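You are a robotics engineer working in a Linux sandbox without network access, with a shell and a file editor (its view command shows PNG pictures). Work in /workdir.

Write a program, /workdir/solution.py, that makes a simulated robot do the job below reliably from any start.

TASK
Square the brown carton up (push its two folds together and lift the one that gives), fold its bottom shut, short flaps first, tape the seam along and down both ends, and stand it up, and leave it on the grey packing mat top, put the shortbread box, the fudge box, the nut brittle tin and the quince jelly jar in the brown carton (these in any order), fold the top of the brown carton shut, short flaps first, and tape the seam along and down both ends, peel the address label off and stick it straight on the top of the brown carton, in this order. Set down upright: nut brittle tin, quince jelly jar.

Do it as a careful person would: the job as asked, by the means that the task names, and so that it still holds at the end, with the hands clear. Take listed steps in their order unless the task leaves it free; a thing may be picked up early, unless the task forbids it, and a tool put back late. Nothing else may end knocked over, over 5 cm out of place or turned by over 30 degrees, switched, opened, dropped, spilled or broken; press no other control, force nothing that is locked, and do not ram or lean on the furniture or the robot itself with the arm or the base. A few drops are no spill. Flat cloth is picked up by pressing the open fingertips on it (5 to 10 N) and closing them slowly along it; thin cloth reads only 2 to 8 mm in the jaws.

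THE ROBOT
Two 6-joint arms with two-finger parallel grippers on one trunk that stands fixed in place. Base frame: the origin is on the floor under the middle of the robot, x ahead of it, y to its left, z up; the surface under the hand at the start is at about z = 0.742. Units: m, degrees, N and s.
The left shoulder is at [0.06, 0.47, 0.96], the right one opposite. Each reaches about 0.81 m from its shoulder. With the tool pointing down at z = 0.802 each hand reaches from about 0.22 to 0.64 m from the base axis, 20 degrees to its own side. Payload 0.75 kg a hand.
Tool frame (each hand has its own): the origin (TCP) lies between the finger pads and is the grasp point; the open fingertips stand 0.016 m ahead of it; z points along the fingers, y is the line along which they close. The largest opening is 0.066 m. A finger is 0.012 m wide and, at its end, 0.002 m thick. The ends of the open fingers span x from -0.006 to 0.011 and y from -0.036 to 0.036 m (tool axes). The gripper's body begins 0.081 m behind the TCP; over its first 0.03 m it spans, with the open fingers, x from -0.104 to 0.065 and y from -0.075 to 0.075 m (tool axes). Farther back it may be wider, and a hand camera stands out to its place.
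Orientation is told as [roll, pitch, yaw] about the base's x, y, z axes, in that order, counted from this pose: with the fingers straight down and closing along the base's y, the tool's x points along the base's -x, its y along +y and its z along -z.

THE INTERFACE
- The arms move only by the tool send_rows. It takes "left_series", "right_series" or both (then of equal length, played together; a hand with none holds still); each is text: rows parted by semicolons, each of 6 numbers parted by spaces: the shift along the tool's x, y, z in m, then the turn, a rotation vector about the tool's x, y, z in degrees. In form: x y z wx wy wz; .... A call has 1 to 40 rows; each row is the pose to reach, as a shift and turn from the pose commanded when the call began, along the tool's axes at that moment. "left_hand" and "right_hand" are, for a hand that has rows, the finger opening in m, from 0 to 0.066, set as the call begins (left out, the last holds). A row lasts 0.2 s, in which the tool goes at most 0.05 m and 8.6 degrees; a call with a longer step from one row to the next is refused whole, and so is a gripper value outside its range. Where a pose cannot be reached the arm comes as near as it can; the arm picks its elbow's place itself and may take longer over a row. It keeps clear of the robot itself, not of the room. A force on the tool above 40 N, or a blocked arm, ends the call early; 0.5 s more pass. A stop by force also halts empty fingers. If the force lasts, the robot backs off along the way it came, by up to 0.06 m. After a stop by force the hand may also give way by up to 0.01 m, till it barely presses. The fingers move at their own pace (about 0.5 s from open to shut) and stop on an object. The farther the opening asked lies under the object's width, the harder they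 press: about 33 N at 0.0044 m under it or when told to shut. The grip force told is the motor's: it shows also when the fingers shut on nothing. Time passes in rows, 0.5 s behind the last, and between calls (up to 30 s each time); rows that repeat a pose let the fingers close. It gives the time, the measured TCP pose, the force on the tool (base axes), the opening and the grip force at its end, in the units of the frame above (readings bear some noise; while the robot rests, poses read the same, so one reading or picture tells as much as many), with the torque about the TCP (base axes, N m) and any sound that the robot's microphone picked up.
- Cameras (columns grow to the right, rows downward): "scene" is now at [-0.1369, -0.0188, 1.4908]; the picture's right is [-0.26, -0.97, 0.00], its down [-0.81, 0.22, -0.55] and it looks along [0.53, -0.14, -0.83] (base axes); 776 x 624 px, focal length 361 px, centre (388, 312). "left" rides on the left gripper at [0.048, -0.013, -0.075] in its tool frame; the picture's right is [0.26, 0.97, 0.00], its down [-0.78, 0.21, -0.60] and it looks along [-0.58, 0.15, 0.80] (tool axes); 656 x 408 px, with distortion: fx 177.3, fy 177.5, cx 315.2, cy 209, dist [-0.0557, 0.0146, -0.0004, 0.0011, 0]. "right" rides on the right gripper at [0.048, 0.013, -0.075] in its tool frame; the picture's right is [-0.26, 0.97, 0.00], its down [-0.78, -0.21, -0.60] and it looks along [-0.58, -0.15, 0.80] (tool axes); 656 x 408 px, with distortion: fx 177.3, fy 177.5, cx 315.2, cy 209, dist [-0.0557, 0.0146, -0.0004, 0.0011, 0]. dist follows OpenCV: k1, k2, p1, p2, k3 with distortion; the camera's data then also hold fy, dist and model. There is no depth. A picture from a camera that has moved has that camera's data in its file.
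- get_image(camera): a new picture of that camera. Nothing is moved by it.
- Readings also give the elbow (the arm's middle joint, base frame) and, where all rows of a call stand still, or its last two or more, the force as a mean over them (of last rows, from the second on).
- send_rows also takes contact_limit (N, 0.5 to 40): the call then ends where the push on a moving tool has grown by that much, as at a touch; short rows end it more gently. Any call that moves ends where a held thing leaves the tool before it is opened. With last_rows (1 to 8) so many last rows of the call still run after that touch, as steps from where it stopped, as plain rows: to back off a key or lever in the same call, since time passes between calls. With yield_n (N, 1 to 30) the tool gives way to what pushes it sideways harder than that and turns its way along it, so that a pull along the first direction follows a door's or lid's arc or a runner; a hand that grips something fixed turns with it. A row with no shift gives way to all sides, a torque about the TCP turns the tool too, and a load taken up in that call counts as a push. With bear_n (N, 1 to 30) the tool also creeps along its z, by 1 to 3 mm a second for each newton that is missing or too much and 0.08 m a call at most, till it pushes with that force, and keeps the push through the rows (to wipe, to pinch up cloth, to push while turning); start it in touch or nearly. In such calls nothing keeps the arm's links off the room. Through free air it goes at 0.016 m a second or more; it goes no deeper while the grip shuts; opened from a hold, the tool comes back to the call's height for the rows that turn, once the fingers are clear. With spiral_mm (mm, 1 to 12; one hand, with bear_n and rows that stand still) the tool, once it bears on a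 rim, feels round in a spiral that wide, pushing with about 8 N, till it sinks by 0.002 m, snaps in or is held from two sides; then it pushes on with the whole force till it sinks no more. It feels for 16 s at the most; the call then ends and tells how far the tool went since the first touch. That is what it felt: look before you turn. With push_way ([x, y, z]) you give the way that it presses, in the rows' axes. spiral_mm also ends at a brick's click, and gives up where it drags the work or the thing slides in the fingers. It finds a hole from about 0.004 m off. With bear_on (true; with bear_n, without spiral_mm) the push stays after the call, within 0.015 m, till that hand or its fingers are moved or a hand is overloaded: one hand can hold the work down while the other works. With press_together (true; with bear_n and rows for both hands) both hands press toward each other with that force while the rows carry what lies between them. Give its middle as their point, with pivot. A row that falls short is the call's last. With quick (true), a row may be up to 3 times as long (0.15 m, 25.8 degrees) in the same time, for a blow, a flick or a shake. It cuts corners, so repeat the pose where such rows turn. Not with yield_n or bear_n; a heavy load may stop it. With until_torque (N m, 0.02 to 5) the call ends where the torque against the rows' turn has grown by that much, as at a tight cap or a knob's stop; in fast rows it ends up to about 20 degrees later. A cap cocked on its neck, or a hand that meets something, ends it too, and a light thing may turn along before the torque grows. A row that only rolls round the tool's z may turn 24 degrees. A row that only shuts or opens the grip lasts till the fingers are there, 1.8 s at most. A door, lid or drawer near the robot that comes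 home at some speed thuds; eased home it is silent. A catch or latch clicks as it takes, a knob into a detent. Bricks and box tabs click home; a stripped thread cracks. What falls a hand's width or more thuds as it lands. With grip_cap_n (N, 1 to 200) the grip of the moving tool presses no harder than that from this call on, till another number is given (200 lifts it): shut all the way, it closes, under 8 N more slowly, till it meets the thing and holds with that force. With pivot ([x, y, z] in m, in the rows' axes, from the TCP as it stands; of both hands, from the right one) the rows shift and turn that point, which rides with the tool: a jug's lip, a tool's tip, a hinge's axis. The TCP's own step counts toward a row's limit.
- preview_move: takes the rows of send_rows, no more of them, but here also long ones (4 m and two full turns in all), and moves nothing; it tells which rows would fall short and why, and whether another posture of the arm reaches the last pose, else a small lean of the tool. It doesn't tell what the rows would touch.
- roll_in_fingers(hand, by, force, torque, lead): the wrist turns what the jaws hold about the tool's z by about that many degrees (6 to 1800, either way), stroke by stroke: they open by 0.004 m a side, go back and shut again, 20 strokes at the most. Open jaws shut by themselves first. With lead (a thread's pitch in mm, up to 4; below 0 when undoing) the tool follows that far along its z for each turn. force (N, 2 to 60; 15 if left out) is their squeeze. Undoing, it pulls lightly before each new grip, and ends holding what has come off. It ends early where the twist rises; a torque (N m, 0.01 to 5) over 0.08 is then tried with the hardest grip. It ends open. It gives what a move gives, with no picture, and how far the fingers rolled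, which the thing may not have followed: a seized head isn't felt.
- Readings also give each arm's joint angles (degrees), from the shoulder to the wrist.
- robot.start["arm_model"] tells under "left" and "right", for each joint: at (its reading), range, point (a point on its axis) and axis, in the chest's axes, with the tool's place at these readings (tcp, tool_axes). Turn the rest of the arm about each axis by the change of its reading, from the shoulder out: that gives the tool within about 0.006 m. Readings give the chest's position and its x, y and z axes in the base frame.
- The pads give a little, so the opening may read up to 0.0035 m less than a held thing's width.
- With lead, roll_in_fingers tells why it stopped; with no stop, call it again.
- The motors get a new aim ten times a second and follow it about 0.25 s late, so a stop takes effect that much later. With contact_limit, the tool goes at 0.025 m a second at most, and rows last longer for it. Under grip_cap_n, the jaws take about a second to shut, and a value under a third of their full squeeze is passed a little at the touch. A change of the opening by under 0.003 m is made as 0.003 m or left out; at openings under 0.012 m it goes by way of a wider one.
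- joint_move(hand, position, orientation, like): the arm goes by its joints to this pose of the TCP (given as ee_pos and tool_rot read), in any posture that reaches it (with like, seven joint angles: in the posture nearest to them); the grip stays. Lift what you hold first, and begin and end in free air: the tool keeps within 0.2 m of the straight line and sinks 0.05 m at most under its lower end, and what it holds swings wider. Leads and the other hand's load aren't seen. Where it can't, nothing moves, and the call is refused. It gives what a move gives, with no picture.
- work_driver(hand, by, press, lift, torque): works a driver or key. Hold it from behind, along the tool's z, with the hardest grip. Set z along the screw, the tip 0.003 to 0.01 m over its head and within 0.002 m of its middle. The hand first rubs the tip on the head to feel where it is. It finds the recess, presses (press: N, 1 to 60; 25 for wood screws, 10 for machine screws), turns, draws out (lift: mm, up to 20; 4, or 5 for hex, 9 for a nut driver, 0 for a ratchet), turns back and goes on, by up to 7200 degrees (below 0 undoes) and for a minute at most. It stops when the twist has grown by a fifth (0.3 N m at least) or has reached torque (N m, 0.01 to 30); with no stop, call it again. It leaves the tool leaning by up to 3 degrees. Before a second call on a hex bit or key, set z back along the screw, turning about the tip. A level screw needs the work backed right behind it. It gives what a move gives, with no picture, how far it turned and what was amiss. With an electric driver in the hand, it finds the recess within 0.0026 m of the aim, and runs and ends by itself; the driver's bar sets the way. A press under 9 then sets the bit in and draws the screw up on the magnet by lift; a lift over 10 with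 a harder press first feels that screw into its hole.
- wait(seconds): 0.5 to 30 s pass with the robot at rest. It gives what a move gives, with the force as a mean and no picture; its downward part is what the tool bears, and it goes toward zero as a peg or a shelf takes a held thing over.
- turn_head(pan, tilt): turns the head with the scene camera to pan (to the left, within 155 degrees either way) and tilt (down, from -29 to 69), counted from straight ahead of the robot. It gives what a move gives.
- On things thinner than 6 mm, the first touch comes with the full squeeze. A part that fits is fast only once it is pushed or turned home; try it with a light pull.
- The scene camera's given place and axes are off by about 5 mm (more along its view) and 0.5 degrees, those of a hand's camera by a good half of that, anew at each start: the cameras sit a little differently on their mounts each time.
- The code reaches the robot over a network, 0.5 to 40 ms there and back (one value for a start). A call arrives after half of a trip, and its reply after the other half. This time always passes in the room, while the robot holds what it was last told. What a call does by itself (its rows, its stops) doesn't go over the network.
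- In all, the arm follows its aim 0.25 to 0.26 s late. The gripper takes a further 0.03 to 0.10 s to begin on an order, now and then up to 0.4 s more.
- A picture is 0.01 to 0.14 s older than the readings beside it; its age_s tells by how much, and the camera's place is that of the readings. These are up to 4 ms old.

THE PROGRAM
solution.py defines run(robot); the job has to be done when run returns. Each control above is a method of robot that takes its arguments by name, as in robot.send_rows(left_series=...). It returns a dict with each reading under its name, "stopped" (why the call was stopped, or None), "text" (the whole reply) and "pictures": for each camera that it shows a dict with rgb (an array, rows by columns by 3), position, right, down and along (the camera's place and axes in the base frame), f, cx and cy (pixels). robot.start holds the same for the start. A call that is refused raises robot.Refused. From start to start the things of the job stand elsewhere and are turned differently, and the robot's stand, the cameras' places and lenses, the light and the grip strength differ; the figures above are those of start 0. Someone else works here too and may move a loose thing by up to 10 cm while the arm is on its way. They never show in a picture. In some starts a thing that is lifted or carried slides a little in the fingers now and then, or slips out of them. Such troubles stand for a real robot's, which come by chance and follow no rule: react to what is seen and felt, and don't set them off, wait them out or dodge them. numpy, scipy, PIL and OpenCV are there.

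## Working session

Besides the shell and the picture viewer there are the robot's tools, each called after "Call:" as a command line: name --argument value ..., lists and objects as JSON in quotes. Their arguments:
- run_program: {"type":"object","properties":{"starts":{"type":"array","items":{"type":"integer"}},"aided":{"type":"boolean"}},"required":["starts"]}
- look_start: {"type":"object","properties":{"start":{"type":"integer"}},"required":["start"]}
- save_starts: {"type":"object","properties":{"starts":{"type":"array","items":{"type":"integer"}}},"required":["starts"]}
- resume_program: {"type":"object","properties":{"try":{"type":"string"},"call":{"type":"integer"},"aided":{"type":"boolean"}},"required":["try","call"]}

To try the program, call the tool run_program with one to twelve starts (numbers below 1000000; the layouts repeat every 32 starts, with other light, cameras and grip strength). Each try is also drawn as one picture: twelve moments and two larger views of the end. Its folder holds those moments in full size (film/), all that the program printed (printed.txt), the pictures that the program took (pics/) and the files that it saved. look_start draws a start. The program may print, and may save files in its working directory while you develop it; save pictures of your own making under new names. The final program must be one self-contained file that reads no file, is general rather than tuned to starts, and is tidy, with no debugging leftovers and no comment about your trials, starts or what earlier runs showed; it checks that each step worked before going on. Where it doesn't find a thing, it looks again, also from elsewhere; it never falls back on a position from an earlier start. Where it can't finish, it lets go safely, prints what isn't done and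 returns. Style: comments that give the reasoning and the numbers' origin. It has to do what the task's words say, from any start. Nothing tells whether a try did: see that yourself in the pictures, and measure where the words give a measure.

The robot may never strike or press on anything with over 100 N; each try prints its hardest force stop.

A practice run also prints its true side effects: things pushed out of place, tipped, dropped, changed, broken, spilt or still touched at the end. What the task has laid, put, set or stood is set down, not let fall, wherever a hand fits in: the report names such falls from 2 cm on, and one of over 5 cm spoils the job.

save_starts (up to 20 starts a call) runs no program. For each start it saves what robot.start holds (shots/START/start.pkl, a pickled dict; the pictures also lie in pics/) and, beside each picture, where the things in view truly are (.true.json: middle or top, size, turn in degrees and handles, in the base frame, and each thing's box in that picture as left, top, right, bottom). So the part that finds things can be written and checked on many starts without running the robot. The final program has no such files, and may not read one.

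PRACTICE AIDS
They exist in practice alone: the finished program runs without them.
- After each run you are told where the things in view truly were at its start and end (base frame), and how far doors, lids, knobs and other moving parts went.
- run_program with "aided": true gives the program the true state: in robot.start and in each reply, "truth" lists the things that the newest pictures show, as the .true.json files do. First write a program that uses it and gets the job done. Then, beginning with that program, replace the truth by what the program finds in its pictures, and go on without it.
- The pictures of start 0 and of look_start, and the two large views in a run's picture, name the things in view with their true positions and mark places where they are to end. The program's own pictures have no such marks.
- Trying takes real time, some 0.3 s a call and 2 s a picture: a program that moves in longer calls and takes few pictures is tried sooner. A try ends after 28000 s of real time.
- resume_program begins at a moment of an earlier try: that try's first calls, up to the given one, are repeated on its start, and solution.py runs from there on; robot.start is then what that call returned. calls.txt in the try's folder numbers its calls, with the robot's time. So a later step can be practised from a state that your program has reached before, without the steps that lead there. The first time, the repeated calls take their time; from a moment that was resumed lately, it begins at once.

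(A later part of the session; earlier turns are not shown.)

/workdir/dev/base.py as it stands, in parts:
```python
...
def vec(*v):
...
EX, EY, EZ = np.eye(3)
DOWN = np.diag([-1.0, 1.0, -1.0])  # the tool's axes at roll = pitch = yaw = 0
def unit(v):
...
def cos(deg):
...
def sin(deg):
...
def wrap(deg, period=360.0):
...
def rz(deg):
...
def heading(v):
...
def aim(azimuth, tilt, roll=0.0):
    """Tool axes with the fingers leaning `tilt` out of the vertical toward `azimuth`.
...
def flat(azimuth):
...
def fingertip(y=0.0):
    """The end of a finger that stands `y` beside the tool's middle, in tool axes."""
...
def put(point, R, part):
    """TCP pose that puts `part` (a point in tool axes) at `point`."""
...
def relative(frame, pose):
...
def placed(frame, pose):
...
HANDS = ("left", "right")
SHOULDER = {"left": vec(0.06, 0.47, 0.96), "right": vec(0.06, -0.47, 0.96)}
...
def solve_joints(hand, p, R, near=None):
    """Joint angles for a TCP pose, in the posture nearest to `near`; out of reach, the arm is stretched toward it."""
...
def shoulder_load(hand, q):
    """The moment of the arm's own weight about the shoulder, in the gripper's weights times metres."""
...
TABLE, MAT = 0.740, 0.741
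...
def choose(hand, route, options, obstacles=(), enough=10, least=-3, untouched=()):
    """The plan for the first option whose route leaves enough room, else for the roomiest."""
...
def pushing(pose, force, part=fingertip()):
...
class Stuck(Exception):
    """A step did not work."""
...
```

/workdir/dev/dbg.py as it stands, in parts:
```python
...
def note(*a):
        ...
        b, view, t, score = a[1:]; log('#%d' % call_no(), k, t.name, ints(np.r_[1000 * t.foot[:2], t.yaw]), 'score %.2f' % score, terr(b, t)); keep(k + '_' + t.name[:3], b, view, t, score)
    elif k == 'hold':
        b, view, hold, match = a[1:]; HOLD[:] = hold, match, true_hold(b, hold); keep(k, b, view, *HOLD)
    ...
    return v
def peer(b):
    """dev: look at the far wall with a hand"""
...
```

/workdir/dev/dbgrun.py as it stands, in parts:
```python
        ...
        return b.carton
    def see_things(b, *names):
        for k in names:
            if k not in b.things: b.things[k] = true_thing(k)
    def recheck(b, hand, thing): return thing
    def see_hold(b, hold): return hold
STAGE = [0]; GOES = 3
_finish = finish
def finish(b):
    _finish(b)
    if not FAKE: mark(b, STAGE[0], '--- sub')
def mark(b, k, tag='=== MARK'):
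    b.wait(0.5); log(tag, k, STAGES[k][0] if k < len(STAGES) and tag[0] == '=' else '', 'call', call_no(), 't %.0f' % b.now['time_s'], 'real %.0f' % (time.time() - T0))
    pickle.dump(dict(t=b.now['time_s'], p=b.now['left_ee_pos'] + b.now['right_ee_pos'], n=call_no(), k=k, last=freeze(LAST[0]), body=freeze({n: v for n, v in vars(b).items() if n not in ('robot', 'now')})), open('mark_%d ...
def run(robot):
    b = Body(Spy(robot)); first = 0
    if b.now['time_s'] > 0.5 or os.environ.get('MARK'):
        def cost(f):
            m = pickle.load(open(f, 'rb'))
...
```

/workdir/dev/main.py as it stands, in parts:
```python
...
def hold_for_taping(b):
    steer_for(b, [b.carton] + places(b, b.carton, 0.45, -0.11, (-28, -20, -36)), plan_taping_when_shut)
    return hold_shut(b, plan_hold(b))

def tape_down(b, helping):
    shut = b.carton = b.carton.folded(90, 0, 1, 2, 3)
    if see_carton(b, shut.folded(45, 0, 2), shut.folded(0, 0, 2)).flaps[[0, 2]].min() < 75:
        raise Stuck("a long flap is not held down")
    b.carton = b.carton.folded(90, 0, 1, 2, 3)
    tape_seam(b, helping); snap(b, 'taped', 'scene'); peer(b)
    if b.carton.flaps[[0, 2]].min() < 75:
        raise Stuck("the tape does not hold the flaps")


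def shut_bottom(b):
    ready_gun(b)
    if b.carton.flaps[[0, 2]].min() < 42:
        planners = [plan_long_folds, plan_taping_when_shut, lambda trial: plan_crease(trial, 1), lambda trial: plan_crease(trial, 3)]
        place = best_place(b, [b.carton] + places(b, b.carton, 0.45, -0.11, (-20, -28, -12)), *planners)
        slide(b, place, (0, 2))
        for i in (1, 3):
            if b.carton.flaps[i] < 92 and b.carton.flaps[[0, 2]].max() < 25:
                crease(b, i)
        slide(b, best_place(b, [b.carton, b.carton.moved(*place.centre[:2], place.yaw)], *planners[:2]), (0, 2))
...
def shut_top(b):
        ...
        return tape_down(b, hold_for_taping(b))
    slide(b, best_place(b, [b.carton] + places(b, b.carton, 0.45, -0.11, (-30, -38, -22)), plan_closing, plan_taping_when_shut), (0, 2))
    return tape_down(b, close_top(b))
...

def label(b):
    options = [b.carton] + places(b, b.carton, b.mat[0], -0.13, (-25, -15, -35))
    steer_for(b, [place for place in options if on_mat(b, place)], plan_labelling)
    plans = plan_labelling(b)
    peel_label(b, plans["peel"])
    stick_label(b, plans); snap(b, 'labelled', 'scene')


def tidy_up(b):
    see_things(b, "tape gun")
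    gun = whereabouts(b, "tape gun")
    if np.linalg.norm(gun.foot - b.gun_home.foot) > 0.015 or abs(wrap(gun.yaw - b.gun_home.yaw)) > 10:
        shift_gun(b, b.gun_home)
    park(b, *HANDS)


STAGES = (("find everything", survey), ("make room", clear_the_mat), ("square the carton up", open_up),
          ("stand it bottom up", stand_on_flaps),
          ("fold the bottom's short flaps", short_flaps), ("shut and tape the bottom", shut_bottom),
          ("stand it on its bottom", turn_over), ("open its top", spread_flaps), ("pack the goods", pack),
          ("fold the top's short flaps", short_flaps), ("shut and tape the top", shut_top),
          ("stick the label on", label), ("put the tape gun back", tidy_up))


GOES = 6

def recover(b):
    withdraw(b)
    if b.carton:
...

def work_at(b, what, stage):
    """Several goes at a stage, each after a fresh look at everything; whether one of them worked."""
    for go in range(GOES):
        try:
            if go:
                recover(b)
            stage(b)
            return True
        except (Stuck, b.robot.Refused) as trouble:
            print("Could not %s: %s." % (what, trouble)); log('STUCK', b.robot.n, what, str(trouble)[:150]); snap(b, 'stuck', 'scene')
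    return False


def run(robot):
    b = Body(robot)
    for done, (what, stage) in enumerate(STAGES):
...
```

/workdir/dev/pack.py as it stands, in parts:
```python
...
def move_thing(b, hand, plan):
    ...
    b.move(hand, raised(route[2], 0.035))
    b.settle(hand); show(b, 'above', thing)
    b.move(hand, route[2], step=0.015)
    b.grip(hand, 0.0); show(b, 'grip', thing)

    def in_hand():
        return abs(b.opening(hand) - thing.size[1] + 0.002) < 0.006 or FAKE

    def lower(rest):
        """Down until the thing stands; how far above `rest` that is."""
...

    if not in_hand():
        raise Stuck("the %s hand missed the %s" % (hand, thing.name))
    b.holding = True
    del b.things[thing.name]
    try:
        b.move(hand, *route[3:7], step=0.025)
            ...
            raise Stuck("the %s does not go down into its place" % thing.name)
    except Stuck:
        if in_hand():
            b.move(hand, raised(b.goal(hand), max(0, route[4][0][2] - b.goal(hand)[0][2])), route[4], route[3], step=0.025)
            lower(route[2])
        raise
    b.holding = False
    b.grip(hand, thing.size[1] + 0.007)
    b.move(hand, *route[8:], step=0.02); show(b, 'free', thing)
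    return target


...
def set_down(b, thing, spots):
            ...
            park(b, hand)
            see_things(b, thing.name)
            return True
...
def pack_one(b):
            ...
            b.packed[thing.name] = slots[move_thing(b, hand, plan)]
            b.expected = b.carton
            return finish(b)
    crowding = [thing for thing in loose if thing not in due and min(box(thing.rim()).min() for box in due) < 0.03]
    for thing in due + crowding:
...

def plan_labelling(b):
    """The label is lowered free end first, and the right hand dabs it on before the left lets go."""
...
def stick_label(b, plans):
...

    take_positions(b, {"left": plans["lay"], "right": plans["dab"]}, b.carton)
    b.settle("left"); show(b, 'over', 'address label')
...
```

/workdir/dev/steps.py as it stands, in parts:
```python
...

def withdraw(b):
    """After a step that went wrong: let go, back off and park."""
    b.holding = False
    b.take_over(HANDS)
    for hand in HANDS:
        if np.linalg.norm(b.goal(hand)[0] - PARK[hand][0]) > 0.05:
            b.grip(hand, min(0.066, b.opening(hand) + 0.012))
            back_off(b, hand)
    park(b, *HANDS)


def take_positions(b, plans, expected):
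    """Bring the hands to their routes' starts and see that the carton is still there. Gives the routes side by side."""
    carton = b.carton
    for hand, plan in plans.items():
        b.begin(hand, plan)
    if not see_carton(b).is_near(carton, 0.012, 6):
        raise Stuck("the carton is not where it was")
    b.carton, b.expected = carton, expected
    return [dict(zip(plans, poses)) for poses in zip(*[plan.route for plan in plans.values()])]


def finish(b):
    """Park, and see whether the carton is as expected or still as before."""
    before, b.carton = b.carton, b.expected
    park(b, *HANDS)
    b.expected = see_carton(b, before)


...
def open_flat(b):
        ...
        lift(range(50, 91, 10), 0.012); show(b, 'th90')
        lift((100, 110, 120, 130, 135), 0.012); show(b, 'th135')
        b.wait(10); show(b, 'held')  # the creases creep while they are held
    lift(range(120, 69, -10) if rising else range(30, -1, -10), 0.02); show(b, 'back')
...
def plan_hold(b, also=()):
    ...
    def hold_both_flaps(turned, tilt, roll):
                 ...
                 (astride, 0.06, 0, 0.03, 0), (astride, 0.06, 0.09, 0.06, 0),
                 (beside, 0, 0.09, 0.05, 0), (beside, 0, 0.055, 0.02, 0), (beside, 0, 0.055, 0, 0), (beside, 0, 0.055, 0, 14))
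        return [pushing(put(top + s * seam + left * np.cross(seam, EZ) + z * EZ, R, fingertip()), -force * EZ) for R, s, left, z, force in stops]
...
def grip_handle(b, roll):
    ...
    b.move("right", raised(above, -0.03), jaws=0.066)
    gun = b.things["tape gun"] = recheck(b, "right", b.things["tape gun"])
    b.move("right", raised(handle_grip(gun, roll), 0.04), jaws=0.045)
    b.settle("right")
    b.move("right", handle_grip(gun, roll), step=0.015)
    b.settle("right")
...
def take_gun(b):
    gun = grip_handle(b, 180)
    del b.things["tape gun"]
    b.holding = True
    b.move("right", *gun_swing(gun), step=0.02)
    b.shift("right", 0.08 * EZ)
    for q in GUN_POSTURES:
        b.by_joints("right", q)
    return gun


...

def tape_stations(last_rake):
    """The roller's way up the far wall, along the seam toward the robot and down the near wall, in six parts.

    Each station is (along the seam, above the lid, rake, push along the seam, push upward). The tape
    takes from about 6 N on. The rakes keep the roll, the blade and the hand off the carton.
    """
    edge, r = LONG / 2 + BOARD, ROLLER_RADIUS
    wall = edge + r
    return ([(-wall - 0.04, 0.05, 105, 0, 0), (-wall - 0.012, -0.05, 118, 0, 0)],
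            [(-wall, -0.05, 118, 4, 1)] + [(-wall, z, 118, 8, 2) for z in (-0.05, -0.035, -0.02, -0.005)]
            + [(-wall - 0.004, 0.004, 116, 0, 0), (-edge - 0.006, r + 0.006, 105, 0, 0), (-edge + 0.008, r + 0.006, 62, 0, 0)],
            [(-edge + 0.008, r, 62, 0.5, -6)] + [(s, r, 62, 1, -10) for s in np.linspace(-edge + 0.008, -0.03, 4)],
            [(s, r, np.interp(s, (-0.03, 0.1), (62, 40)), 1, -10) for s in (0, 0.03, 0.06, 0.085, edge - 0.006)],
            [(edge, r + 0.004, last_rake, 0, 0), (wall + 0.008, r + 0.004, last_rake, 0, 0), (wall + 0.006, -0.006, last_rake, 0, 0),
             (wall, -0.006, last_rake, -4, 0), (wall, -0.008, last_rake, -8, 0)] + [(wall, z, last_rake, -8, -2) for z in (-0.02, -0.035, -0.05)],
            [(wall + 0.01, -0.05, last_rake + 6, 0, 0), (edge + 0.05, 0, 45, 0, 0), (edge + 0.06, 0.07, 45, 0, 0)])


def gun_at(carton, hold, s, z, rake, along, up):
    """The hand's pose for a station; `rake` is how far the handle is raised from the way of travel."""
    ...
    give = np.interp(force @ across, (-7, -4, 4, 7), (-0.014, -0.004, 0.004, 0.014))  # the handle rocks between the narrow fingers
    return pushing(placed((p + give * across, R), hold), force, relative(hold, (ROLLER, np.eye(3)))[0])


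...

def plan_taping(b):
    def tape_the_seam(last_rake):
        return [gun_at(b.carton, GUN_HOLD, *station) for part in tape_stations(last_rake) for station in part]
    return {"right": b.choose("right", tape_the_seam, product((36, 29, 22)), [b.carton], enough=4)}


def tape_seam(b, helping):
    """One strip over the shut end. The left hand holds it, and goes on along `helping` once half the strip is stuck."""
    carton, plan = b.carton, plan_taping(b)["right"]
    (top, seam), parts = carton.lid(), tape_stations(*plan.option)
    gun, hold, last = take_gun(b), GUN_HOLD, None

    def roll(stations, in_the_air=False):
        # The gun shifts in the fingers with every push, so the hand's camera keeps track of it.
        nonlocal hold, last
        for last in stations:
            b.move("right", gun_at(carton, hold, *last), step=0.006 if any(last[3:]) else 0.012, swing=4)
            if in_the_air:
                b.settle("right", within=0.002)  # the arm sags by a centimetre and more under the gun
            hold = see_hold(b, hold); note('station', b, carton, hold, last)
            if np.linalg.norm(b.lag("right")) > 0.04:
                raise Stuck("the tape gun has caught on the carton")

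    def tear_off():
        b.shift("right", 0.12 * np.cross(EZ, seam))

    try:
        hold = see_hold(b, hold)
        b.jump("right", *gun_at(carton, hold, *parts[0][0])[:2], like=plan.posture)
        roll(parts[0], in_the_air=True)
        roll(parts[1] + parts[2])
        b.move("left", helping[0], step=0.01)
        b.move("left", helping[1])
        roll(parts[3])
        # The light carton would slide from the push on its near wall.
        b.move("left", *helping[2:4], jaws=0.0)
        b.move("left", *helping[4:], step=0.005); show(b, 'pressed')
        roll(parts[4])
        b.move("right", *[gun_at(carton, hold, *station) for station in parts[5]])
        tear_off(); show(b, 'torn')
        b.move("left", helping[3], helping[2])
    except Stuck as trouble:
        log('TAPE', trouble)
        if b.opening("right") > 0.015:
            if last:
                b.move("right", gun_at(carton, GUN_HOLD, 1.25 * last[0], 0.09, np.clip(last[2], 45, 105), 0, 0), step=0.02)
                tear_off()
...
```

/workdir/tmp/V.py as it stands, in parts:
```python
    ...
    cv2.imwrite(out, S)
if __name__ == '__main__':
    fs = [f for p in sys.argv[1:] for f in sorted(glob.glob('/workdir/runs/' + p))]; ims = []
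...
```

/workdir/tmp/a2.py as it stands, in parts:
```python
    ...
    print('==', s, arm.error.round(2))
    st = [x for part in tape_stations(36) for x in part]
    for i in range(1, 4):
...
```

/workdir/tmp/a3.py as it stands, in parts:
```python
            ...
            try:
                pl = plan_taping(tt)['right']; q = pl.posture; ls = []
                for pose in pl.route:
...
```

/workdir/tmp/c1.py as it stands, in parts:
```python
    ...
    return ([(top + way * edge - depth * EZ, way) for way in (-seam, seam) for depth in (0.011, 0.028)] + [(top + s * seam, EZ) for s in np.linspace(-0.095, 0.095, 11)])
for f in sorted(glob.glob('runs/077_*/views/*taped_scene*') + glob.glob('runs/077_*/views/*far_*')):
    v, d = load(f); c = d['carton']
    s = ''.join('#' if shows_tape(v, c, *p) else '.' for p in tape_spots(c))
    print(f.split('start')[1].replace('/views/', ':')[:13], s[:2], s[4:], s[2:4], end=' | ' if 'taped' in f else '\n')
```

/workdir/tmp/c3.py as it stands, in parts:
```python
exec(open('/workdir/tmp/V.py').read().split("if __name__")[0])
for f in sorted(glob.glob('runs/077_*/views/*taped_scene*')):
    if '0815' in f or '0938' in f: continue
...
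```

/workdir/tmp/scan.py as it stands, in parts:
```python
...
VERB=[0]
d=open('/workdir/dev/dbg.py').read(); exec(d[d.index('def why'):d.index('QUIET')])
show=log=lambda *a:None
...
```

```bash
cd /workdir/tmp && cat > p.py <<'EOF'
from ed import *
redef('find', 'shows_tape', '''
def without_tape(view, carton, spots):
    """Those spots (point, normal) along the seam at which the view shows no tape.

    On a wall tape is warmer than the card beside it by 0.5, card by less than 0.1. On the lid glare
    can take the difference down to 0.035, but there a bare seam shows as a dark line.
    """
    logs, across = np.log(blur(view.rgb, 0.7) + 8), np.cross(carton.lid()[1], EZ)

    def taped(point, normal):
        def colours(offsets):
            pixels = view.project(point + offsets[:, None, None] * across + np.outer((-0.004, 0, 0.004), np.cross(across, normal)))
            return sample(logs, pixels).mean(axis=1)[sample(view.free, pixels).min(axis=1) > 0.99]

        seam, beside = colours(np.linspace(-0.012, 0.012, 17)), colours(vec(-0.042, -0.038, -0.034, 0.034, 0.038, 0.042))
        if len(seam) < 12 or len(beside) < 3 or unit(view.pose[0] - point) @ normal < 0.25:
            return False
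        r, g, b = np.median(seam, axis=0) - beside.mean(axis=0)
        line = np.median(seam[:, 1]) - seam[:, 1].min()
        return np.linalg.norm((r - g, b - g, g)) > 0.012 + line if normal[2] else r - b > 0.2

    return [spot for spot in spots if not taped(*spot)]
''')
EOF
python3 p.py; cd /workdir; python3 - <<'EOF'
s=open('tmp/c1.py').read()
s=s.replace("'#' if shows_tape(v, c, *p) else '.'", "'.' if without_tape(v, c, [p]) else '#'")
open('tmp/c1.py','w').write(s)
EOF
python3 tmp/c1.py | tail -n +3
```

```text
0:0335_taped_ .. ########### ## | 0:0338_far_ri .# ........... ..
1:0326_taped_ .. ########### .. | 1:0329_far_ri .# ........... ..
1:0712_taped_ .. ########### #. | 1:0715_far_ri .. ######..... ..
10:0302_taped .. ########### .. | 10:0305_far_r ## ########### ..
10:0697_taped .. ########### .. | 10:0700_far_r ## ########### ..
24:0338_taped .. ########### .. | 24:0341_far_r ## #####...... ..
24:0685_taped .. ########### .. | 24:0688_far_r .. #######.... ..
24:0815_taped .. ########### #. | 24:0818_far_r .. #######.... ..
24:0938_taped .. ########### #. | 24:0941_far_r #. #######.... ..
29:0377_taped .. ########### .. | 29:0380_far_r ## ........... ..
29:0743_taped .. #.....##### .. | 29:0746_far_r #. #.......... ..
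5:0312_taped_ .. .#......... .. | 5:0315_far_ri .. ###.###.... ..
5:0435_taped_ .. ..........# .. | 5:0438_far_ri .. ##.####.... ..
5:0545_taped_ .. #.......... .. | 5:0548_far_ri .. #.....##... ..
5:0939_taped_ .. ########### .. | 5:0942_far_ri .. #####.#.... ..
```

```bash
cd /workdir; cat > tmp/c2.py <<'EOF'
exec(open('/workdir/tmp/V.py').read().split("if __name__")[0])
ims = []; names = []
for f in sorted(glob.glob('runs/077_*/views/*far_*')) + sorted(glob.glob('runs/077_*/views/*taped_scene*')):
    v, d = load(f); c = d['carton']; top, seam = c.lid(); left = np.cross(seam, EZ); way = -seam if 'far' in f else seam
    g = top + 0.114 * way + np.linspace(-0.07, 0.07, 70)[None, :, None] * left + np.linspace(0.02, -0.07, 45)[:, None, None] * EZ
    px = v.project(g); im = sample(v.rgb, px); im[..., 2] = np.where(sample(v.free, px) < 0.99, 255, im[..., 2])
    im = cv2.resize(np.uint8(im[:, :, ::-1]), None, fx=2.4, fy=2.4, interpolation=cv2.INTER_CUBIC)
    for z in (0.011, 0.028): cv2.circle(im, (84, int((0.02 + z) * 1200)), 2, (0, 0, 0), -1)
    ims.append(im); names.append(f.split('start')[1].replace('/views/', ':')[:11])
sheet(ims, 6, names)
EOF
python3 tmp/c2.py
```

```text
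(no output)
```

View /workdir/tmp/m.png

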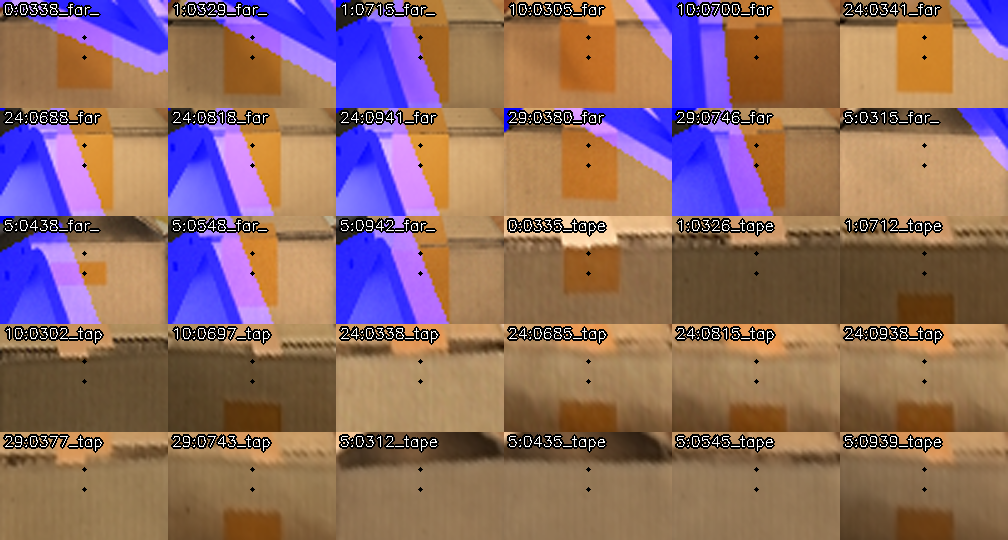

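```bash
cd /workdir/tmp && cat > p.py <<'EOF'
from ed import *
import re
ed('find', '''        if len(seam) < 12 or len(beside) < 3 or''', '''        if len(seam) < 4 + 8 * normal[2] or len(beside) < 2 or''',
   '''np.outer((-0.004, 0, 0.004), np.cross(across, normal))''', '''np.outer((-0.003, 0, 0.003), np.cross(across, normal))''')
s = open('/workdir/dev/dbg.py').read(); open('/workdir/dev/dbg.py', 'w').write(s[:s.index('def peer(b)')])
ed('dbg', '''    elif k == 'hold':''', '''    elif k == 'tape':
        b, view, cam, c, bare = a[1:]; log('#%d TAPE' % call_no(), cam, ''.join('.' if any(np.allclose(p[0], q[0]) for q in bare) else '#' for p in tape_spots(c))); keep('tape_' + cam, b, view, c)
    elif k == 'white': log('#%d white' % call_no(), a[3]); keep(k, a[1], a[2])
    elif k == 'hold':''')
redef('steps', 'see_things', '''
def see_things(b, *names):
    """Find these things on the table, if need be with the head turned. What stays hidden is taken to be where it was last seen."""
    missing = list(names)
    for pan in (None, 15, -25):
        view = look(b, pan=pan)
        view.hide(vertices(*b.carton.boards()), 0)
        for name in list(missing):
            taken = [thing for thing in b.things.values() if thing.name not in missing]
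            thing, score = find_thing(view, b.mat, blank(name), taken, b.things.get(name))
            note('thing', b, view, thing, score)
            if score > 0.5:
                b.things[name] = thing
                missing.remove(name)
        if not missing:
            return
''')
redef('steps', 'recheck', '''
def recheck(b, hand, thing, share=1.0):
    """The thing as the hand close to it sees it: someone may have moved it meanwhile.

    From here 0.3 and more of a thing's edges show (0.18 of the gun's), and chance gives less. One that
    keeps falling short although the head sees it there may lie on its side, and is given the benefit of the doubt.
    """
    view = look(b, hand)
    found, shown = refine_thing(Edges(view), thing, 0.009)
    note('recheck', b, view, found, shown)
    if shown < share * (0.12 if b.mishaps > 1 else 0.15 if isinstance(thing, Gun) else 0.27):
        del b.things[thing.name]
        raise Stuck("the %s is not where it was" % thing.name)
    b.things[thing.name] = found
    return found
''')
redef('steps', 'withdraw', '''
def withdraw(b):
    """After a step that went wrong: set down what is held, let go, back off and park. The label stays in the hand."""
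    b.take_over(HANDS)
    if isinstance(b.holding, Gun) and b.opening("right") > 0.015:
        lay_gun(b)
    carried, b.holding = b.holding, None
    for hand in HANDS[::-1]:
        if np.linalg.norm(b.goal(hand)[0] - PARK[hand][0]) > 0.05:
            if carried and grips(b, hand, carried):
                b.shift(hand, (TABLE + 0.025 - b.goal(hand)[0][2]) * EZ, step=0.01, contact_limit=12)
            if hand == "right" or not b.pinch:
                b.grip(hand, min(0.066, b.opening(hand) + 0.012))
            back_off(b, hand)
    park(b, *HANDS)


def grips(b, hand, thing):
    return abs(b.opening(hand) - thing.size[1] + 0.002) < 0.006 or FAKE


def still_there(b):
    """The arms hide much of the carton, so it is only looked for where it was."""
    view = look(b)
    seen, shown = find_carton(view, b.mat, [b.carton])
    note('carton', b, view, [b.carton], seen, shown)
    return shown > 0.12 and seen.is_near(b.carton, 0.012, 6)
''')
redef('steps', 'take_positions', '''
def take_positions(b, plans, expected):
    """Bring the hands to their routes' starts and see that the carton is still there. Gives the routes side by side.

    If this keeps failing although the look with the arms parked finds it there, that look is trusted.
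    """
    for hand, plan in plans.items():
        b.begin(hand, plan)
    if b.mishaps < 3 and not still_there(b):
        raise Stuck("the carton is not where it was")
    b.expected = expected
    return [dict(zip(plans, poses)) for poses in zip(*[plan.route for plan in plans.values()])]
''')
ed('steps',
'''        lift((100, 110, 120, 130, 135), 0.012); show(b, 'th135')
''', '''        lift((100, 110, 120), 0.012)
        for angle in range(123, 137, 2):
            lift([angle], 0.012)
            if np.linalg.norm(b.force("right")) > 12:  # short of the stop it takes 6 to 8 N
                break
        show(b, 'th%d' % angle)
''',
'''    gun = b.things["tape gun"] = recheck(b, "right", b.things["tape gun"])
    b.move("right", raised(handle_grip(gun, roll), 0.04), jaws=0.045)
    b.settle("right")
''', '''    gun = recheck(b, "right", b.things["tape gun"])
    b.move("right", raised(handle_grip(gun, roll), 0.04), jaws=0.045)
    b.settle("right")
    recheck(b, "right", gun, 0.5)
''',
'''    b.holding = False
    b.grip("right", 0.045)
''', '''    b.holding = None
    b.grip("right", 0.045)
''',
'''    gun = grip_handle(b, 180)
    del b.things["tape gun"]
    b.holding = True
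''', '''    gun = b.holding = grip_handle(b, 180)
    del b.things["tape gun"]
''',
'''        b.by_joints("right", q)
    return gun
''', '''        b.by_joints("right", q)
''')
redef('steps', 'lay_gun', '''
def lay_gun(b):
    """Back to where it lay, unless it is as good as down already."""
    gun = b.holding
    if b.pose("right")[0][2] > gun.top[2]:
        for q in GUN_POSTURES[2::-1]:
            b.by_joints("right", q)
        route = gun_swing(gun)[-2::-1]
        b.jump("right", *raised(route[0], 0.06), like=solve_joints("right", *route[-1]))
        b.move("right", *route, step=0.015); show(b, 'gun down')
    let_go_of_gun(b, gun)
    park(b, "right")
''')
redef('steps', 'tape_stations', '''
def tape_stations(last_rake):
    """The roller's way up the far wall, along the seam toward the robot and down the near wall, in six parts.

    Each station is (along the seam, above the lid, rake, push along the seam, push upward). The tape
    takes from about 6 N on. The rakes keep the roll, the blade and the hand off the carton. Past
    0.95 N m the handle rocks in the jaws, so on the near wall the gun has to push nearly end on.
    """
    edge, r = LONG / 2 + BOARD, ROLLER_RADIUS
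    wall = edge + r
    return ([(-wall - 0.04, 0.05, 105, 0, 0), (-wall - 0.012, -0.05, 118, 0, 0)],
            [(-wall, -0.05, 118, 4, 1)] + [(-wall, z, 118, 8, 2) for z in (-0.05, -0.035, -0.02, -0.005)]
            + [(-wall - 0.004, 0.004, 116, 0, 0), (-edge - 0.006, r + 0.006, 105, 0, 0), (-edge + 0.008, r + 0.006, 62, 0, 0)],
            [(-edge + 0.008, r, 62, 0.5, -6)] + [(s, r, 62, 1, -10) for s in np.linspace(-edge + 0.008, -0.03, 4)],
            [(s, r, np.interp(s, (-0.03, 0.1), (62, 40)), 1, -10) for s in (0, 0.03, 0.06, 0.085, edge - 0.006)],
            [(edge, r + 0.004, 30, 0, 0), (wall + 0.008, r + 0.004, last_rake, 0, 0), (wall + 0.006, -0.004, last_rake, 0, 0), (wall, -0.004, last_rake, -4, 0)]
            + [(wall, z, last_rake + more, -9, -1) for z, more in ((-0.004, 0), (-0.014, 0), (-0.026, 3), (-0.038, 7))],
            [(wall + 0.012, -0.036, last_rake + 12, 0, 0), (edge + 0.05, 0, 45, 0, 0), (edge + 0.06, 0.07, 45, 0, 0)])
''')
ed('steps', '''    return pushing(placed((p + give * across, R), hold), force, relative(hold, (ROLLER, np.eye(3)))[0])
''', '''    return pushing(placed((p + give * across + 0.0003 * force, R), hold), force, roller_in(hold))


def roller_in(hold):
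    return relative(hold, (ROLLER, np.eye(3)))[0]
''')
redef('steps', 'see_hold', '''
def see_hold(b, hold):
    """The gun's hold as it would be with nothing pushing on it. A gun matches by about 0.37, chance by 0.18 at most."""
    if not 0.017 < b.opening("right") < 0.03:
        raise Stuck("the tape gun is not in the hand as it should be")
    view = look(b, "right")
    view.pose, view.free[:] = relative(b.pose("right"), view.pose), 1
    (p, R), match = find_hold(view, hold)
    note('hold', b, view, (p, R), match)
    return (p, R @ rz(heading(R[0]))) if match > 0.22 else hold
''')
redef('steps', 'plan_taping', '''
def plan_taping(b):
    """Holding the gun out, the shoulder stalls at a load of 1.59; the gun weighs 0.58 of the gripper."""
    def tape_the_seam(last_rake):
        return [gun_at(b.carton, GUN_HOLD, *station) for part in tape_stations(last_rake) for station in part]

    def load(pose):
        q = solve_joints("right", *pose)
        return shoulder_load("right", q) + 0.58 * (placed(pose, relative(GUN_HOLD, (np.zeros(3), DOWN)))[0] - SHOULDER["right"]) @ flat(q[0])

    plan = b.choose("right", tape_the_seam, product((12, 16, 20, 25)), [b.carton], enough=0, least=-10)
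    return {"right": plan._replace(room=min(plan.room + 7 - plan.option[0] / 5, 150 * (1.52 - max(load(pose[:2]) for pose in plan.route[:8]))))}
''')
redef('steps', 'tape_seam', '''
def tape_seam(b, helping):
    """One strip over the shut end. The left hand holds it, and goes on along `helping` once half the strip is stuck."""
    carton, plan = b.carton, plan_taping(b)["right"]
    (top, seam), parts = carton.lid(), tape_stations(*plan.option)
    across = np.cross(EZ, seam)
    hold, last, aside = GUN_HOLD, None, 0.0

    def roll(stations, in_the_air=False):
        # The gun shifts in the fingers with every push, so the hand's camera keeps track of it; the soft arm drifts off the seam.
        nonlocal hold, last, aside
        for last in stations:
            b.move("right", gun_at(carton.but(centre=carton.centre + aside * across), hold, *last), step=0.006 if any(last[3:]) else 0.012, swing=4)
            if in_the_air:
                b.settle("right", within=0.002)  # the arm sags by a centimetre and more under the gun
            hold = see_hold(b, hold); note('station', b, carton, hold, last)
            aside = np.clip(aside - 0.5 * (b.where("right", roller_in(hold)) - top) @ across, -0.01, 0.01)
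            if np.linalg.norm(b.lag("right")) > 0.04:
                raise Stuck("the tape gun has caught on the carton")

    def tear_off():
        b.shift("right", 0.12 * across)

    take_gun(b)
    try:
        hold = see_hold(b, hold)
        b.jump("right", *gun_at(carton, hold, *parts[0][0])[:2], like=plan.posture)
        roll(parts[0], in_the_air=True)
        roll(parts[1] + parts[2])
        b.move("left", helping[0], step=0.01)
        b.move("left", helping[1])
        roll(parts[3])
        # The light carton would slide from the push on its near wall.
        b.move("left", *helping[2:4], jaws=0.0)
        b.move("left", *helping[4:], step=0.005); show(b, 'pressed')
        roll(parts[4])
    except Stuck as trouble:
        log('TAPE', trouble)
        if last and b.opening("right") > 0.015:
            b.move("right", gun_at(carton, GUN_HOLD, 1.2 * last[0], 0.09, np.clip(last[2], 45, 105), 0, 0), step=0.02)
            tear_off()
        raise
    b.move("right", *[gun_at(carton, hold, *station) for station in parts[5]])
    tear_off(); show(b, 'torn')
    b.move("left", helping[3], helping[2])
    lay_gun(b)
    park(b, "left")


def tape_spots(carton):
    """Points (with their normals) that the strip has to cover: down the far and the near wall, then along the lid."""
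    top, seam = carton.lid()
    return ([(top + way * (LONG / 2 + BOARD) - depth * EZ, way) for way in (-seam, seam) for depth in (0.012, 0.029)]
            + [(top + s * seam, EZ) for s in np.linspace(-0.095, 0.095, 11)])


def peer_at(b, point, normal):
    """A hand's view of a spot on the seam, between or beyond its open fingers; None if neither gets there."""
    seam, sprung = b.carton.lid()[1], b.carton.folded(45, 0, 2)
    width = point + np.outer((-0.04, 0, 0.04), np.cross(seam, EZ))

    def look_at_the_tape(side, rise, far, turned, tilt, roll):
        camera = point + far * (flat(heading(normal if normal[2] < 0.5 else -seam) + side) * cos(rise) + EZ * sin(rise))
        return [put(camera, aim(heading(point - SHOULDER[hand]) + turned, tilt, roll), CAMERA_AT[hand])]

    def sees(option):
        p, R = look_at_the_tape(*option)[0]
        rays = (width - p) @ R - CAMERA_AT[hand]
        at_fingers = CAMERA_AT[hand] + rays * 0.065 / np.maximum(-rays[:, :1], 0.001)
        return unit(rays[1]) @ CAMERA_ALONG[hand] > cos(35) and ((np.abs(at_fingers[:, 1]) < 0.028) | (at_fingers[:, 2] > 0.05)).all()

    for hand in HANDS[::-1]:
        options = filter(sees, product((0, 25, -25, 50, -50), (45, 55), (0.19, 0.23), (0, 45, -45, 90, -90), (10, 30, 50), range(-165, 180, 15)))
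        try:
            plan = choose(hand, look_at_the_tape, options, [sprung, *b.around()], 8, 3, [sprung, *b.around()])
        except NoWay:
            continue
        b.begin(hand, plan)
        b.grip(hand, 0.066)
        view = look(b, hand)
        park(b, hand)
        return view
    return None


def bare_spots(b):
    """Where the strip is missing. The head does not see the far wall, so a hand looks at what is left in doubt."""
    view = look(b)
    b.carton = find_carton(view, b.mat, [b.carton])[0]
    bare = without_tape(view, b.carton, tape_spots(b.carton)); note('tape', b, view, 'scene', b.carton, bare)
    for _ in range(2):
        if bare and (view := peer_at(b, *bare[0])):
            bare = without_tape(view, b.carton, bare); note('tape', b, view, 'hand', b.carton, bare)
    return bare
''')
ed('steps', '''(beside, 0, 0.055, 0, 14))''', '''(beside, 0, 0.055, 0, 18))''')

# ---- packing
ed('pack',
'''    b.settle(hand); show(b, 'above', thing)
    b.move(hand, route[2], step=0.015)
    b.grip(hand, 0.0); show(b, 'grip', thing)

    def in_hand():
        return abs(b.opening(hand) - thing.size[1] + 0.002) < 0.006 or FAKE

''', '''    b.settle(hand); show(b, 'above', thing)
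    recheck(b, hand, found, 0.5)
    b.move(hand, route[2], step=0.015)
    b.grip(hand, 0.0); show(b, 'grip', thing)

''',
'''    if not in_hand():
        raise Stuck("the %s hand missed the %s" % (hand, thing.name))
    b.holding = True
    del b.things[thing.name]
''', '''    if not grips(b, hand, thing):
        raise Stuck("the %s hand missed the %s" % (hand, thing.name))
    b.holding = b.things.pop(thing.name)
''',
'''    except Stuck:
        if in_hand():
            b.move(hand, raised(b.goal(hand), max(0, route[4][0][2] - b.goal(hand)[0][2])), route[4], route[3], step=0.025)
            lower(route[2])
        raise
    b.holding = False
''', '''    except Stuck:
        if grips(b, hand, thing):
            b.move(hand, raised(b.goal(hand), max(0, route[4][0][2] - b.goal(hand)[0][2])), route[4], route[3], step=0.025)
            lower(route[2])
            raise
        print("The %s slipped from the fingers." % thing.name)
        if np.linalg.norm((b.pose(hand)[0] - route[7][0])[:2]) > 0.02:
            raise
    b.holding = None
''',
'''            b.expected = b.carton
            return finish(b)
''', '''            b.expected, b.mishaps = b.carton, 0
            return finish(b)
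''')
s = open('/workdir/dev/pack.py').read()
s = s[:s.index('def plan_labelling')] + '''def plan_sticking(b, turned, side):
    """The label is lowered free end first, and the right hand dabs it on before the left lets go."""
    middle, seam = label_spot(b.carton)
    free = LABEL[0] - BITE

    def lay_the_label(slope):
        def at(angle):
            point = middle + (free * cos(angle) - LABEL[0] / 2) * seam + (free * sin(angle) + 0.003) * EZ
            return put(point, label_grip(heading(-seam), slope - 0.3 * angle, turned, side), fingertip())
        return [raised(at(28), 0.05)] + [at(angle) for angle in (28, 22, 15, 8, 0)] + [backed(at(0), 0.04), raised(backed(at(0), 0.06), 0.08)]

    return {"left": b.choose("left", lay_the_label, product((28, 22, 34)), [b.carton], enough=8), "right": plan_dabbing(b)}


def plan_dabbing(b):
    middle, seam = label_spot(b.carton)

    def dab_the_label(turned, tilt, roll):
        R = aim(heading(-seam) + 90 - turned, tilt, roll)
        return [put(middle + s * seam + z * EZ, R, fingertip()) for s in (-0.045, 0.045) for z in (0.1, 0)]
    return b.choose("right", dab_the_label, product((0, 15, -15), (25, 40), (0, 180)), [b.carton], enough=8)


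def plan_peeling(b):
    options = product([whereabouts(b, "label feeder")], (45, 30, 18), (0, -20, 20), (12, 17), (1, -1))
    return choose("left", peeling, options, [b.carton, *b.around()], enough=5)


def whiteness(b, points):
    """How white (-0.5 to 1) the head sees these points."""
    view = look(b)
    share = sample(likeness(view, tints(view, b.mat), WHITE), view.project(points)).mean(); note('white', b, view, share)
    return share


def peel_label(b, plan):
    feeder, *posture = plan.option
    b.begin("left", plan)
    b.grip("left", 0.066)
    feeder = recheck(b, "left", feeder)
    route = peeling(feeder, *posture)
    b.move("left", route[1], jaws=0.03)
    b.settle("left")
    b.move("left", route[2], step=0.01)
    b.settle("left"); show(b, 'astride', 'address label')
    b.grip("left", 0.0)
    b.move("left", *route[3:-2], step=0.005, swing=3)
    b.pinch = posture[1], posture[3]
    b.move("left", *route[-2:], step=0.005, swing=3); show(b, 'peeled', 'address label')
    park(b, "left")
    if whiteness(b, feeder.points((-0.076, -0.068), np.linspace(-0.03, 0.03, 7), feeder.size[2])) > 0.4:
        b.pinch = None
        raise Stuck("the label is still on the feeder")


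def dab(b, plan, *spots):
    middle, seam = label_spot(b.carton)
    for s in spots:
        pose = put(middle + s * seam, plan.route[0][1], fingertip())
        b.move("right", raised(pose, 0.012), jaws=0.04)
        b.move("right", pose, pushing(pose, -8 * EZ), step=0.005)
        b.move("right", raised(pose, 0.012))


def lay_label(b, plans):
    route = plans["left"].route
    take_positions(b, plans, b.carton)
    b.settle("left"); show(b, 'over', 'address label')
    b.move("left", *route[1:4], step=0.005)
    b.pinch, b.label_laid = None, True
    b.move("left", *route[4:6], step=0.005); show(b, 'laid', 'address label')
    dab(b, plans["right"], -0.04, -0.02)
    b.grip("left", 0.008)
    b.move("left", route[6], step=0.006)
    b.move("left", route[7])
'''
open('/workdir/dev/pack.py', 'w').write(s)

redef('main', 'tape_down', '''
def tape_down(b, helping):
    """Tape the held end and check the strip. A second strip need only turn each corner, and after a third the job goes on."""
    b.carton = b.carton.folded(90, 0, 1, 2, 3)
    if see_carton(b, b.carton.folded(45, 0, 2).but(strips=0)).flaps[[0, 2]].min() < 75:
        raise Stuck("a long flap is not held down")
    shut = b.carton = b.expected = b.carton.folded(90, 0, 1, 2, 3)
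    tape_seam(b, helping)
    b.carton = shut.but(strips=shut.strips + 1)
    bare = bare_spots(b)
    if sum(normal[2] for _, normal in bare) > 7:
        b.carton, b.expected = shut.but(strips=0), shut.folded(45, 0, 2).but(strips=0)
        raise Stuck("the tape does not hold the flaps")
    b.expected = b.carton
    if b.carton.strips < 3 and any(b.carton.strips < 2 or point[2] > shut.lid()[0][2] - 0.02 for point, _ in bare):
        raise Stuck("the strip of tape has a gap")
    if bare:
        print("The tape may be short in places.")
''')
redef('main', 'label', '''
def label(b):
    def plan_labelling(trial):
        plans = plan_sticking(trial, *(b.pinch or peel.option[2::2]))
        return {**plans, "left": plans["left"]._replace(room=plans["left"].room - 3)}  # the label needs room too

    if not b.label_laid and not b.pinch:
        peel = plan_peeling(b)
        options = [b.carton] + places(b, b.carton, b.mat[0], -0.13, (-25, -15, -35))
        steer_for(b, sorted(options, key=lambda place: not on_mat(b, place)), plan_labelling, lambda trial: {"left": plan_peeling(trial)})
        peel_label(b, plan_peeling(b))
    plans = {"right": plan_dabbing(b)}
    if b.pinch:
        plans = plan_sticking(b, *b.pinch)
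        lay_label(b, plans)
    else:
        take_positions(b, plans, b.carton)
    dab(b, plans["right"], 0, 0.022, 0.045)
    b.shift("right", 0.1 * EZ)
    park(b, "right")
    finish(b); show(b, 'stuck', 'address label')
    middle, seam = label_spot(b.carton)
    if whiteness(b, middle + np.array([s * seam + y * np.cross(seam, EZ) for s in np.linspace(-0.045, 0.045, 7) for y in (-0.03, 0.03)])) < 0.3:
        raise Stuck("the label is not on the lid")
''')
redef('main', 'tidy_up', '''
def tidy_up(b):
    if not on_mat(b, b.carton):
        options = places(b, b.carton, *b.mat[:2] + (0, 0.06), b.carton.yaw + vec(0, 10, -10))
        steer_for(b, [place for place in options if on_mat(b, place, 0.008)])
    see_things(b, "tape gun")
    gun = whereabouts(b, "tape gun")
    if np.linalg.norm(gun.foot - b.gun_home.foot) > 0.015 or abs(wrap(gun.yaw - b.gun_home.yaw)) > 10:
        shift_gun(b, b.gun_home)
    park(b, *HANDS)
    if not on_mat(b, b.carton):
        raise Stuck("the carton is not all on the mat")
''')
redef('main', 'on_mat', '''
def on_mat(b, carton, margin=0.0):
    corners = np.array([carton.corner(i) for i in range(4)]) - (*b.mat[:2], 0)
    return (np.abs(corners @ rz(b.mat[2]))[:, :2] < MAT_HALF - BOARD - margin).all()
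''')
redef('main', 'work_at', '''
def work_at(b, what, stage):
    """Several goes at a stage, each after a fresh look at everything; whether one of them worked."""
    b.mishaps = 0
    while b.mishaps < GOES:
        try:
            if b.mishaps:
                recover(b)
            stage(b)
            return True
        except (Stuck, b.robot.Refused) as trouble:
            print("Could not %s: %s." % (what, trouble)); log('STUCK', b.robot.n, what, str(trouble)[:150]); snap(b, 'stuck', 'scene')
            b.mishaps += 1
    return False
''')
ed('main', '0.45, -0.11, (-28, -20, -36))', '0.45, -0.14, (-36, -44, -30))',
   '0.45, -0.11, (-20, -28, -12))', '0.45, -0.11, (-32, -38, -24))',
   '0.45, -0.11, (-30, -38, -22))', '0.45, -0.14, (-36, -30, -40))',
   '("put the tape gun back", tidy_up)', '("tidy up", tidy_up)')
ed('dbgrun', '''    def recheck(b, hand, thing): return thing
''', '''    def recheck(b, hand, thing, share=1): return thing
    def still_there(b): return True
    def whiteness(b, points): return 1.0 * b.label_laid
    def look(b, *a, **k): return None
    def bare_spots(b): peer_at(b, *tape_spots(b.carton)[0]); peer_at(b, *tape_spots(b.carton)[2]); peer_at(b, *tape_spots(b.carton)[9]); return []
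''', 'GOES = 3', 'GOES = 4')
EOF
python3 p.py; cd /workdir; ./mk && time ./fk 0 1 10 14 | cut -c1-500
```

```text
0: Could not shut and tape the bottom: the tape gun has caught on the carton. fake 0 ok: calls 391 time 611  | mv 0 carry 2 drag 1 low: lift_the_fold:1  
1: Could not shut and tape the bottom: the tape gun has caught on the carton. fake 1 ok: calls 402 time 630  | mv 1 carry 2 drag 1 low:  
10: Could not shut and tape the top: the tape gun has caught on the carton. fake 10 ok: calls 604 time 1001  | mv 6 carry 7 drag 1 low:  
14: Could not shut and tape the bottom: the tape gun has caught on the carton. fake 14 ok: calls 391 time 614  | mv 0 carry 2 drag 1 low:  
real	0m11.357s
user	0m17.455s
sys	0m0.245s
```

```bash
cd /workdir/tmp && cat > p.py <<'EOF'
from ed import *
ed('steps', 'if np.linalg.norm(b.lag("right")) > 0.04:', 'if np.linalg.norm(b.lag("right")) > 0.04 and not FAKE:')
EOF
python3 p.py; cd /workdir; ./mk && time ./fk | cut -c1-300; grep -E 'PLACE|tape_the|look_at|MARK' tmp/fake/0/log.txt | cut -c1-130
```

```text
0: fake 0 ok: calls 518 time 863  | mv 7 carry 6 drag 1 low: lift_the_fold:1  
1: fake 1 ok: calls 543 time 899  | mv 9 carry 6 drag 1 low:  
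2: fake 2 ok: calls 518 time 855  | mv 8 carry 6 drag 0 low:  
3: fake 3 ok: calls 524 time 866  | mv 8 carry 6 drag 1 low:  
4: fake 4 ok: calls 510 time 847  | mv 7 carry 6 drag 1 low:  
5: fake 5 ok: calls 498 time 835  | mv 6 carry 6 drag 1 low:  
6: fake 6 ok: calls 523 time 864  | mv 8 carry 6 drag 1 low:  
7: fake 7 ok: calls 523 time 865  | mv 8 carry 6 drag 1 low:  
8: fake 8 ok: calls 504 time 837  | mv 7 carry 6 drag 1 low:  
9: fake 9 ok: calls 523 time 865  | mv 8 carry 6 drag 1 low:  
10: fake 10 ok: calls 493 time 833  | mv 6 carry 7 drag 1 low:  
11: fake 11 ok: calls 498 time 837  | mv 6 carry 6 drag 1 low:  
12: fake 12 ok: calls 523 time 865  | mv 8 carry 6 drag 1 low:  
13: fake 13 ok: calls 498 time 838  | mv 6 carry 6 drag 1 low:  
14: fake 14 ok: calls 529 time 880  | mv 8 carry 6 drag 1 low:  
15: fake 15 ok: calls 495 time 835  | mv 6 carry 7 drag 1 low:  
16: fake 16 ok: calls 532 time 881  | mv 8 carry 6 drag 1 low:  
17: fake 17 ok: calls 523 time 864  | mv 8 carry 6 drag 1 low:  
18: fake 18 ok: calls 514 time 857  | mv 8 carry 6 drag 1 low:  
19: fake 19 ok: calls 523 time 867  | mv 8 carry 6 drag 1 low:  
20: fake 20 ok: calls 504 time 838  | mv 7 carry 6 drag 1 low:  
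21: fake 21 ok: calls 503 time 836  | mv 7 carry 6 drag 1 low:  
22: fake 22 ok: calls 523 time 867  | mv 8 carry 6 drag 1 low:  
23: fake 23 ok: calls 529 time 879  | mv 8 carry 6 drag 1 low:  
24: fake 24 ok: calls 502 time 843  | mv 7 carry 6 drag 1 low:  
25: fake 25 ok: calls 523 time 864  | mv 8 carry 6 drag 1 low:  
26: fake 26 ok: calls 535 time 884  | mv 9 carry 6 drag 1 low:  
27: fake 27 ok: calls 523 time 867  | mv 8 carry 6 drag 1 low:  
28: fake 28 ok: calls 524 time 863  | mv 8 carry 6 drag 1 low:  
29: fake 29 ok: calls 525 time 878  | mv 9 carry 6 drag 1 low:  
30: fake 30 ok: calls 489 time 822  | mv 6 carry 6 drag 1 low:  
31: fake 31 ok: calls 532 time 883  | mv 8 carry 6 drag 1 low:  
=== MARK 1 make room call 3 t 4 real 0
=== MARK 2 square the carton up call 4 t 5 real 0
PLACE room 6 nr 33 c[480 -160 748] yaw-94 zt90 sk2 f[0 0 0 0 0 0 0 0]
PLACE room 6 nr 0 c[480 -160 748] yaw-94 zt90 sk2 f[0 0 0 0 0 0 0 0]
=== MARK 3 stand it bottom up call 54 t 79 real 1
PLACE room 9 nr 0 c[460 -130 867] yaw-95 zt0 sk90 f[0 0 0 0 0 0 0 0]
=== MARK 4 fold the bottom's short flaps call 63 t 94 real 1
PLACE room 9 nr 0 c[460 -130 867] yaw-95 zt0 sk90 f[0 0 0 0 0 0 0 0]
=== MARK 5 shut and tape the bottom call 73 t 114 real 1
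PLACE room 11 nr 2 c[450 -110 867] yaw-38 zt0 sk90 f[0 75 0 75 0 0 0 0]
PLACE room 12 nr 0 c[450 -110 867] yaw-38 zt0 sk90 f[0 104 0 104 0 0 0 0]
PLACE room 12 nr 0 c[450 -110 867] yaw-38 zt0 sk90 f[50 104 50 104 0 0 0 0]
r tape_the_seam room 22 [12] [9 25 86 -48 -54 62] 
r look_at_the_tape room 19 [0, 45, 0.19, 0, 30, -135] [22 38 56 5 56 -146] 
r look_at_the_tape room 35 [0, 45, 0.19, 0, 10, 90] [65 31 64 -2 76 100] 
r look_at_the_tape room 12 [0, 45, 0.19, 0, 50, -150] [30 21 90 -153 -21 -4] 
=== MARK 6 stand it on its bottom call 214 t 331 real 2
PLACE room 4 nr 1 c[450 -110 867] yaw-12 zt0 sk90 f[90 90 90 90 0 0 0 0]
PLACE room 14 nr 0 c[450 -130 794] yaw160 zt0 sk90 f[0 0 0 0 90 90 90 90]
=== MARK 7 open its top call 241 t 386 real 3
PLACE room 14 nr 0 c[450 -130 794] yaw160 zt0 sk90 f[0 0 0 0 90 90 90 90]
PLACE room 13 nr 0 c[450 -130 794] yaw160 zt0 sk90 f[0 -54 0 -54 90 90 90 90]
=== MARK 8 pack the goods call 261 t 424 real 3
=== MARK 9 fold the top's short flaps call 347 t 568 real 8
PLACE room 12 nr 1 c[460 -100 794] yaw90 zt0 sk90 f[-54 -54 -54 -54 90 90 90 90]
=== MARK 10 shut and tape the top call 366 t 607 real 8
PLACE room 6 nr 1 c[450 -140 794] yaw144 zt0 sk90 f[-54 75 -54 75 90 90 90 90]
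r tape_the_seam room 10 [20] [5 33 89 -48 -64 57] 
r look_at_the_tape room 21 [0, 45, 0.19, 0, 10, -135] [21 49 45 1 76 -143] 
r look_at_the_tape room 35 [0, 45, 0.19, 0, 10, 90] [64 27 85 -2 59 102] 
r look_at_the_tape room 11 [0, 45, 0.19, 90, 30, -120] [18 41 61 28 90 125] 
=== MARK 11 stick the label on call 463 t 778 real 9
PLACE room 7 nr 0 c[410 -130 794] yaw155 zt0 sk90 f[90 90 90 90 90 90 90 90]
=== MARK 12 tidy up call 508 t 852 real 10
=== MARK 13  call 518 t 863 real 10
real	2m31.786s
user	4m54.608s
sys	0m1.684s
```

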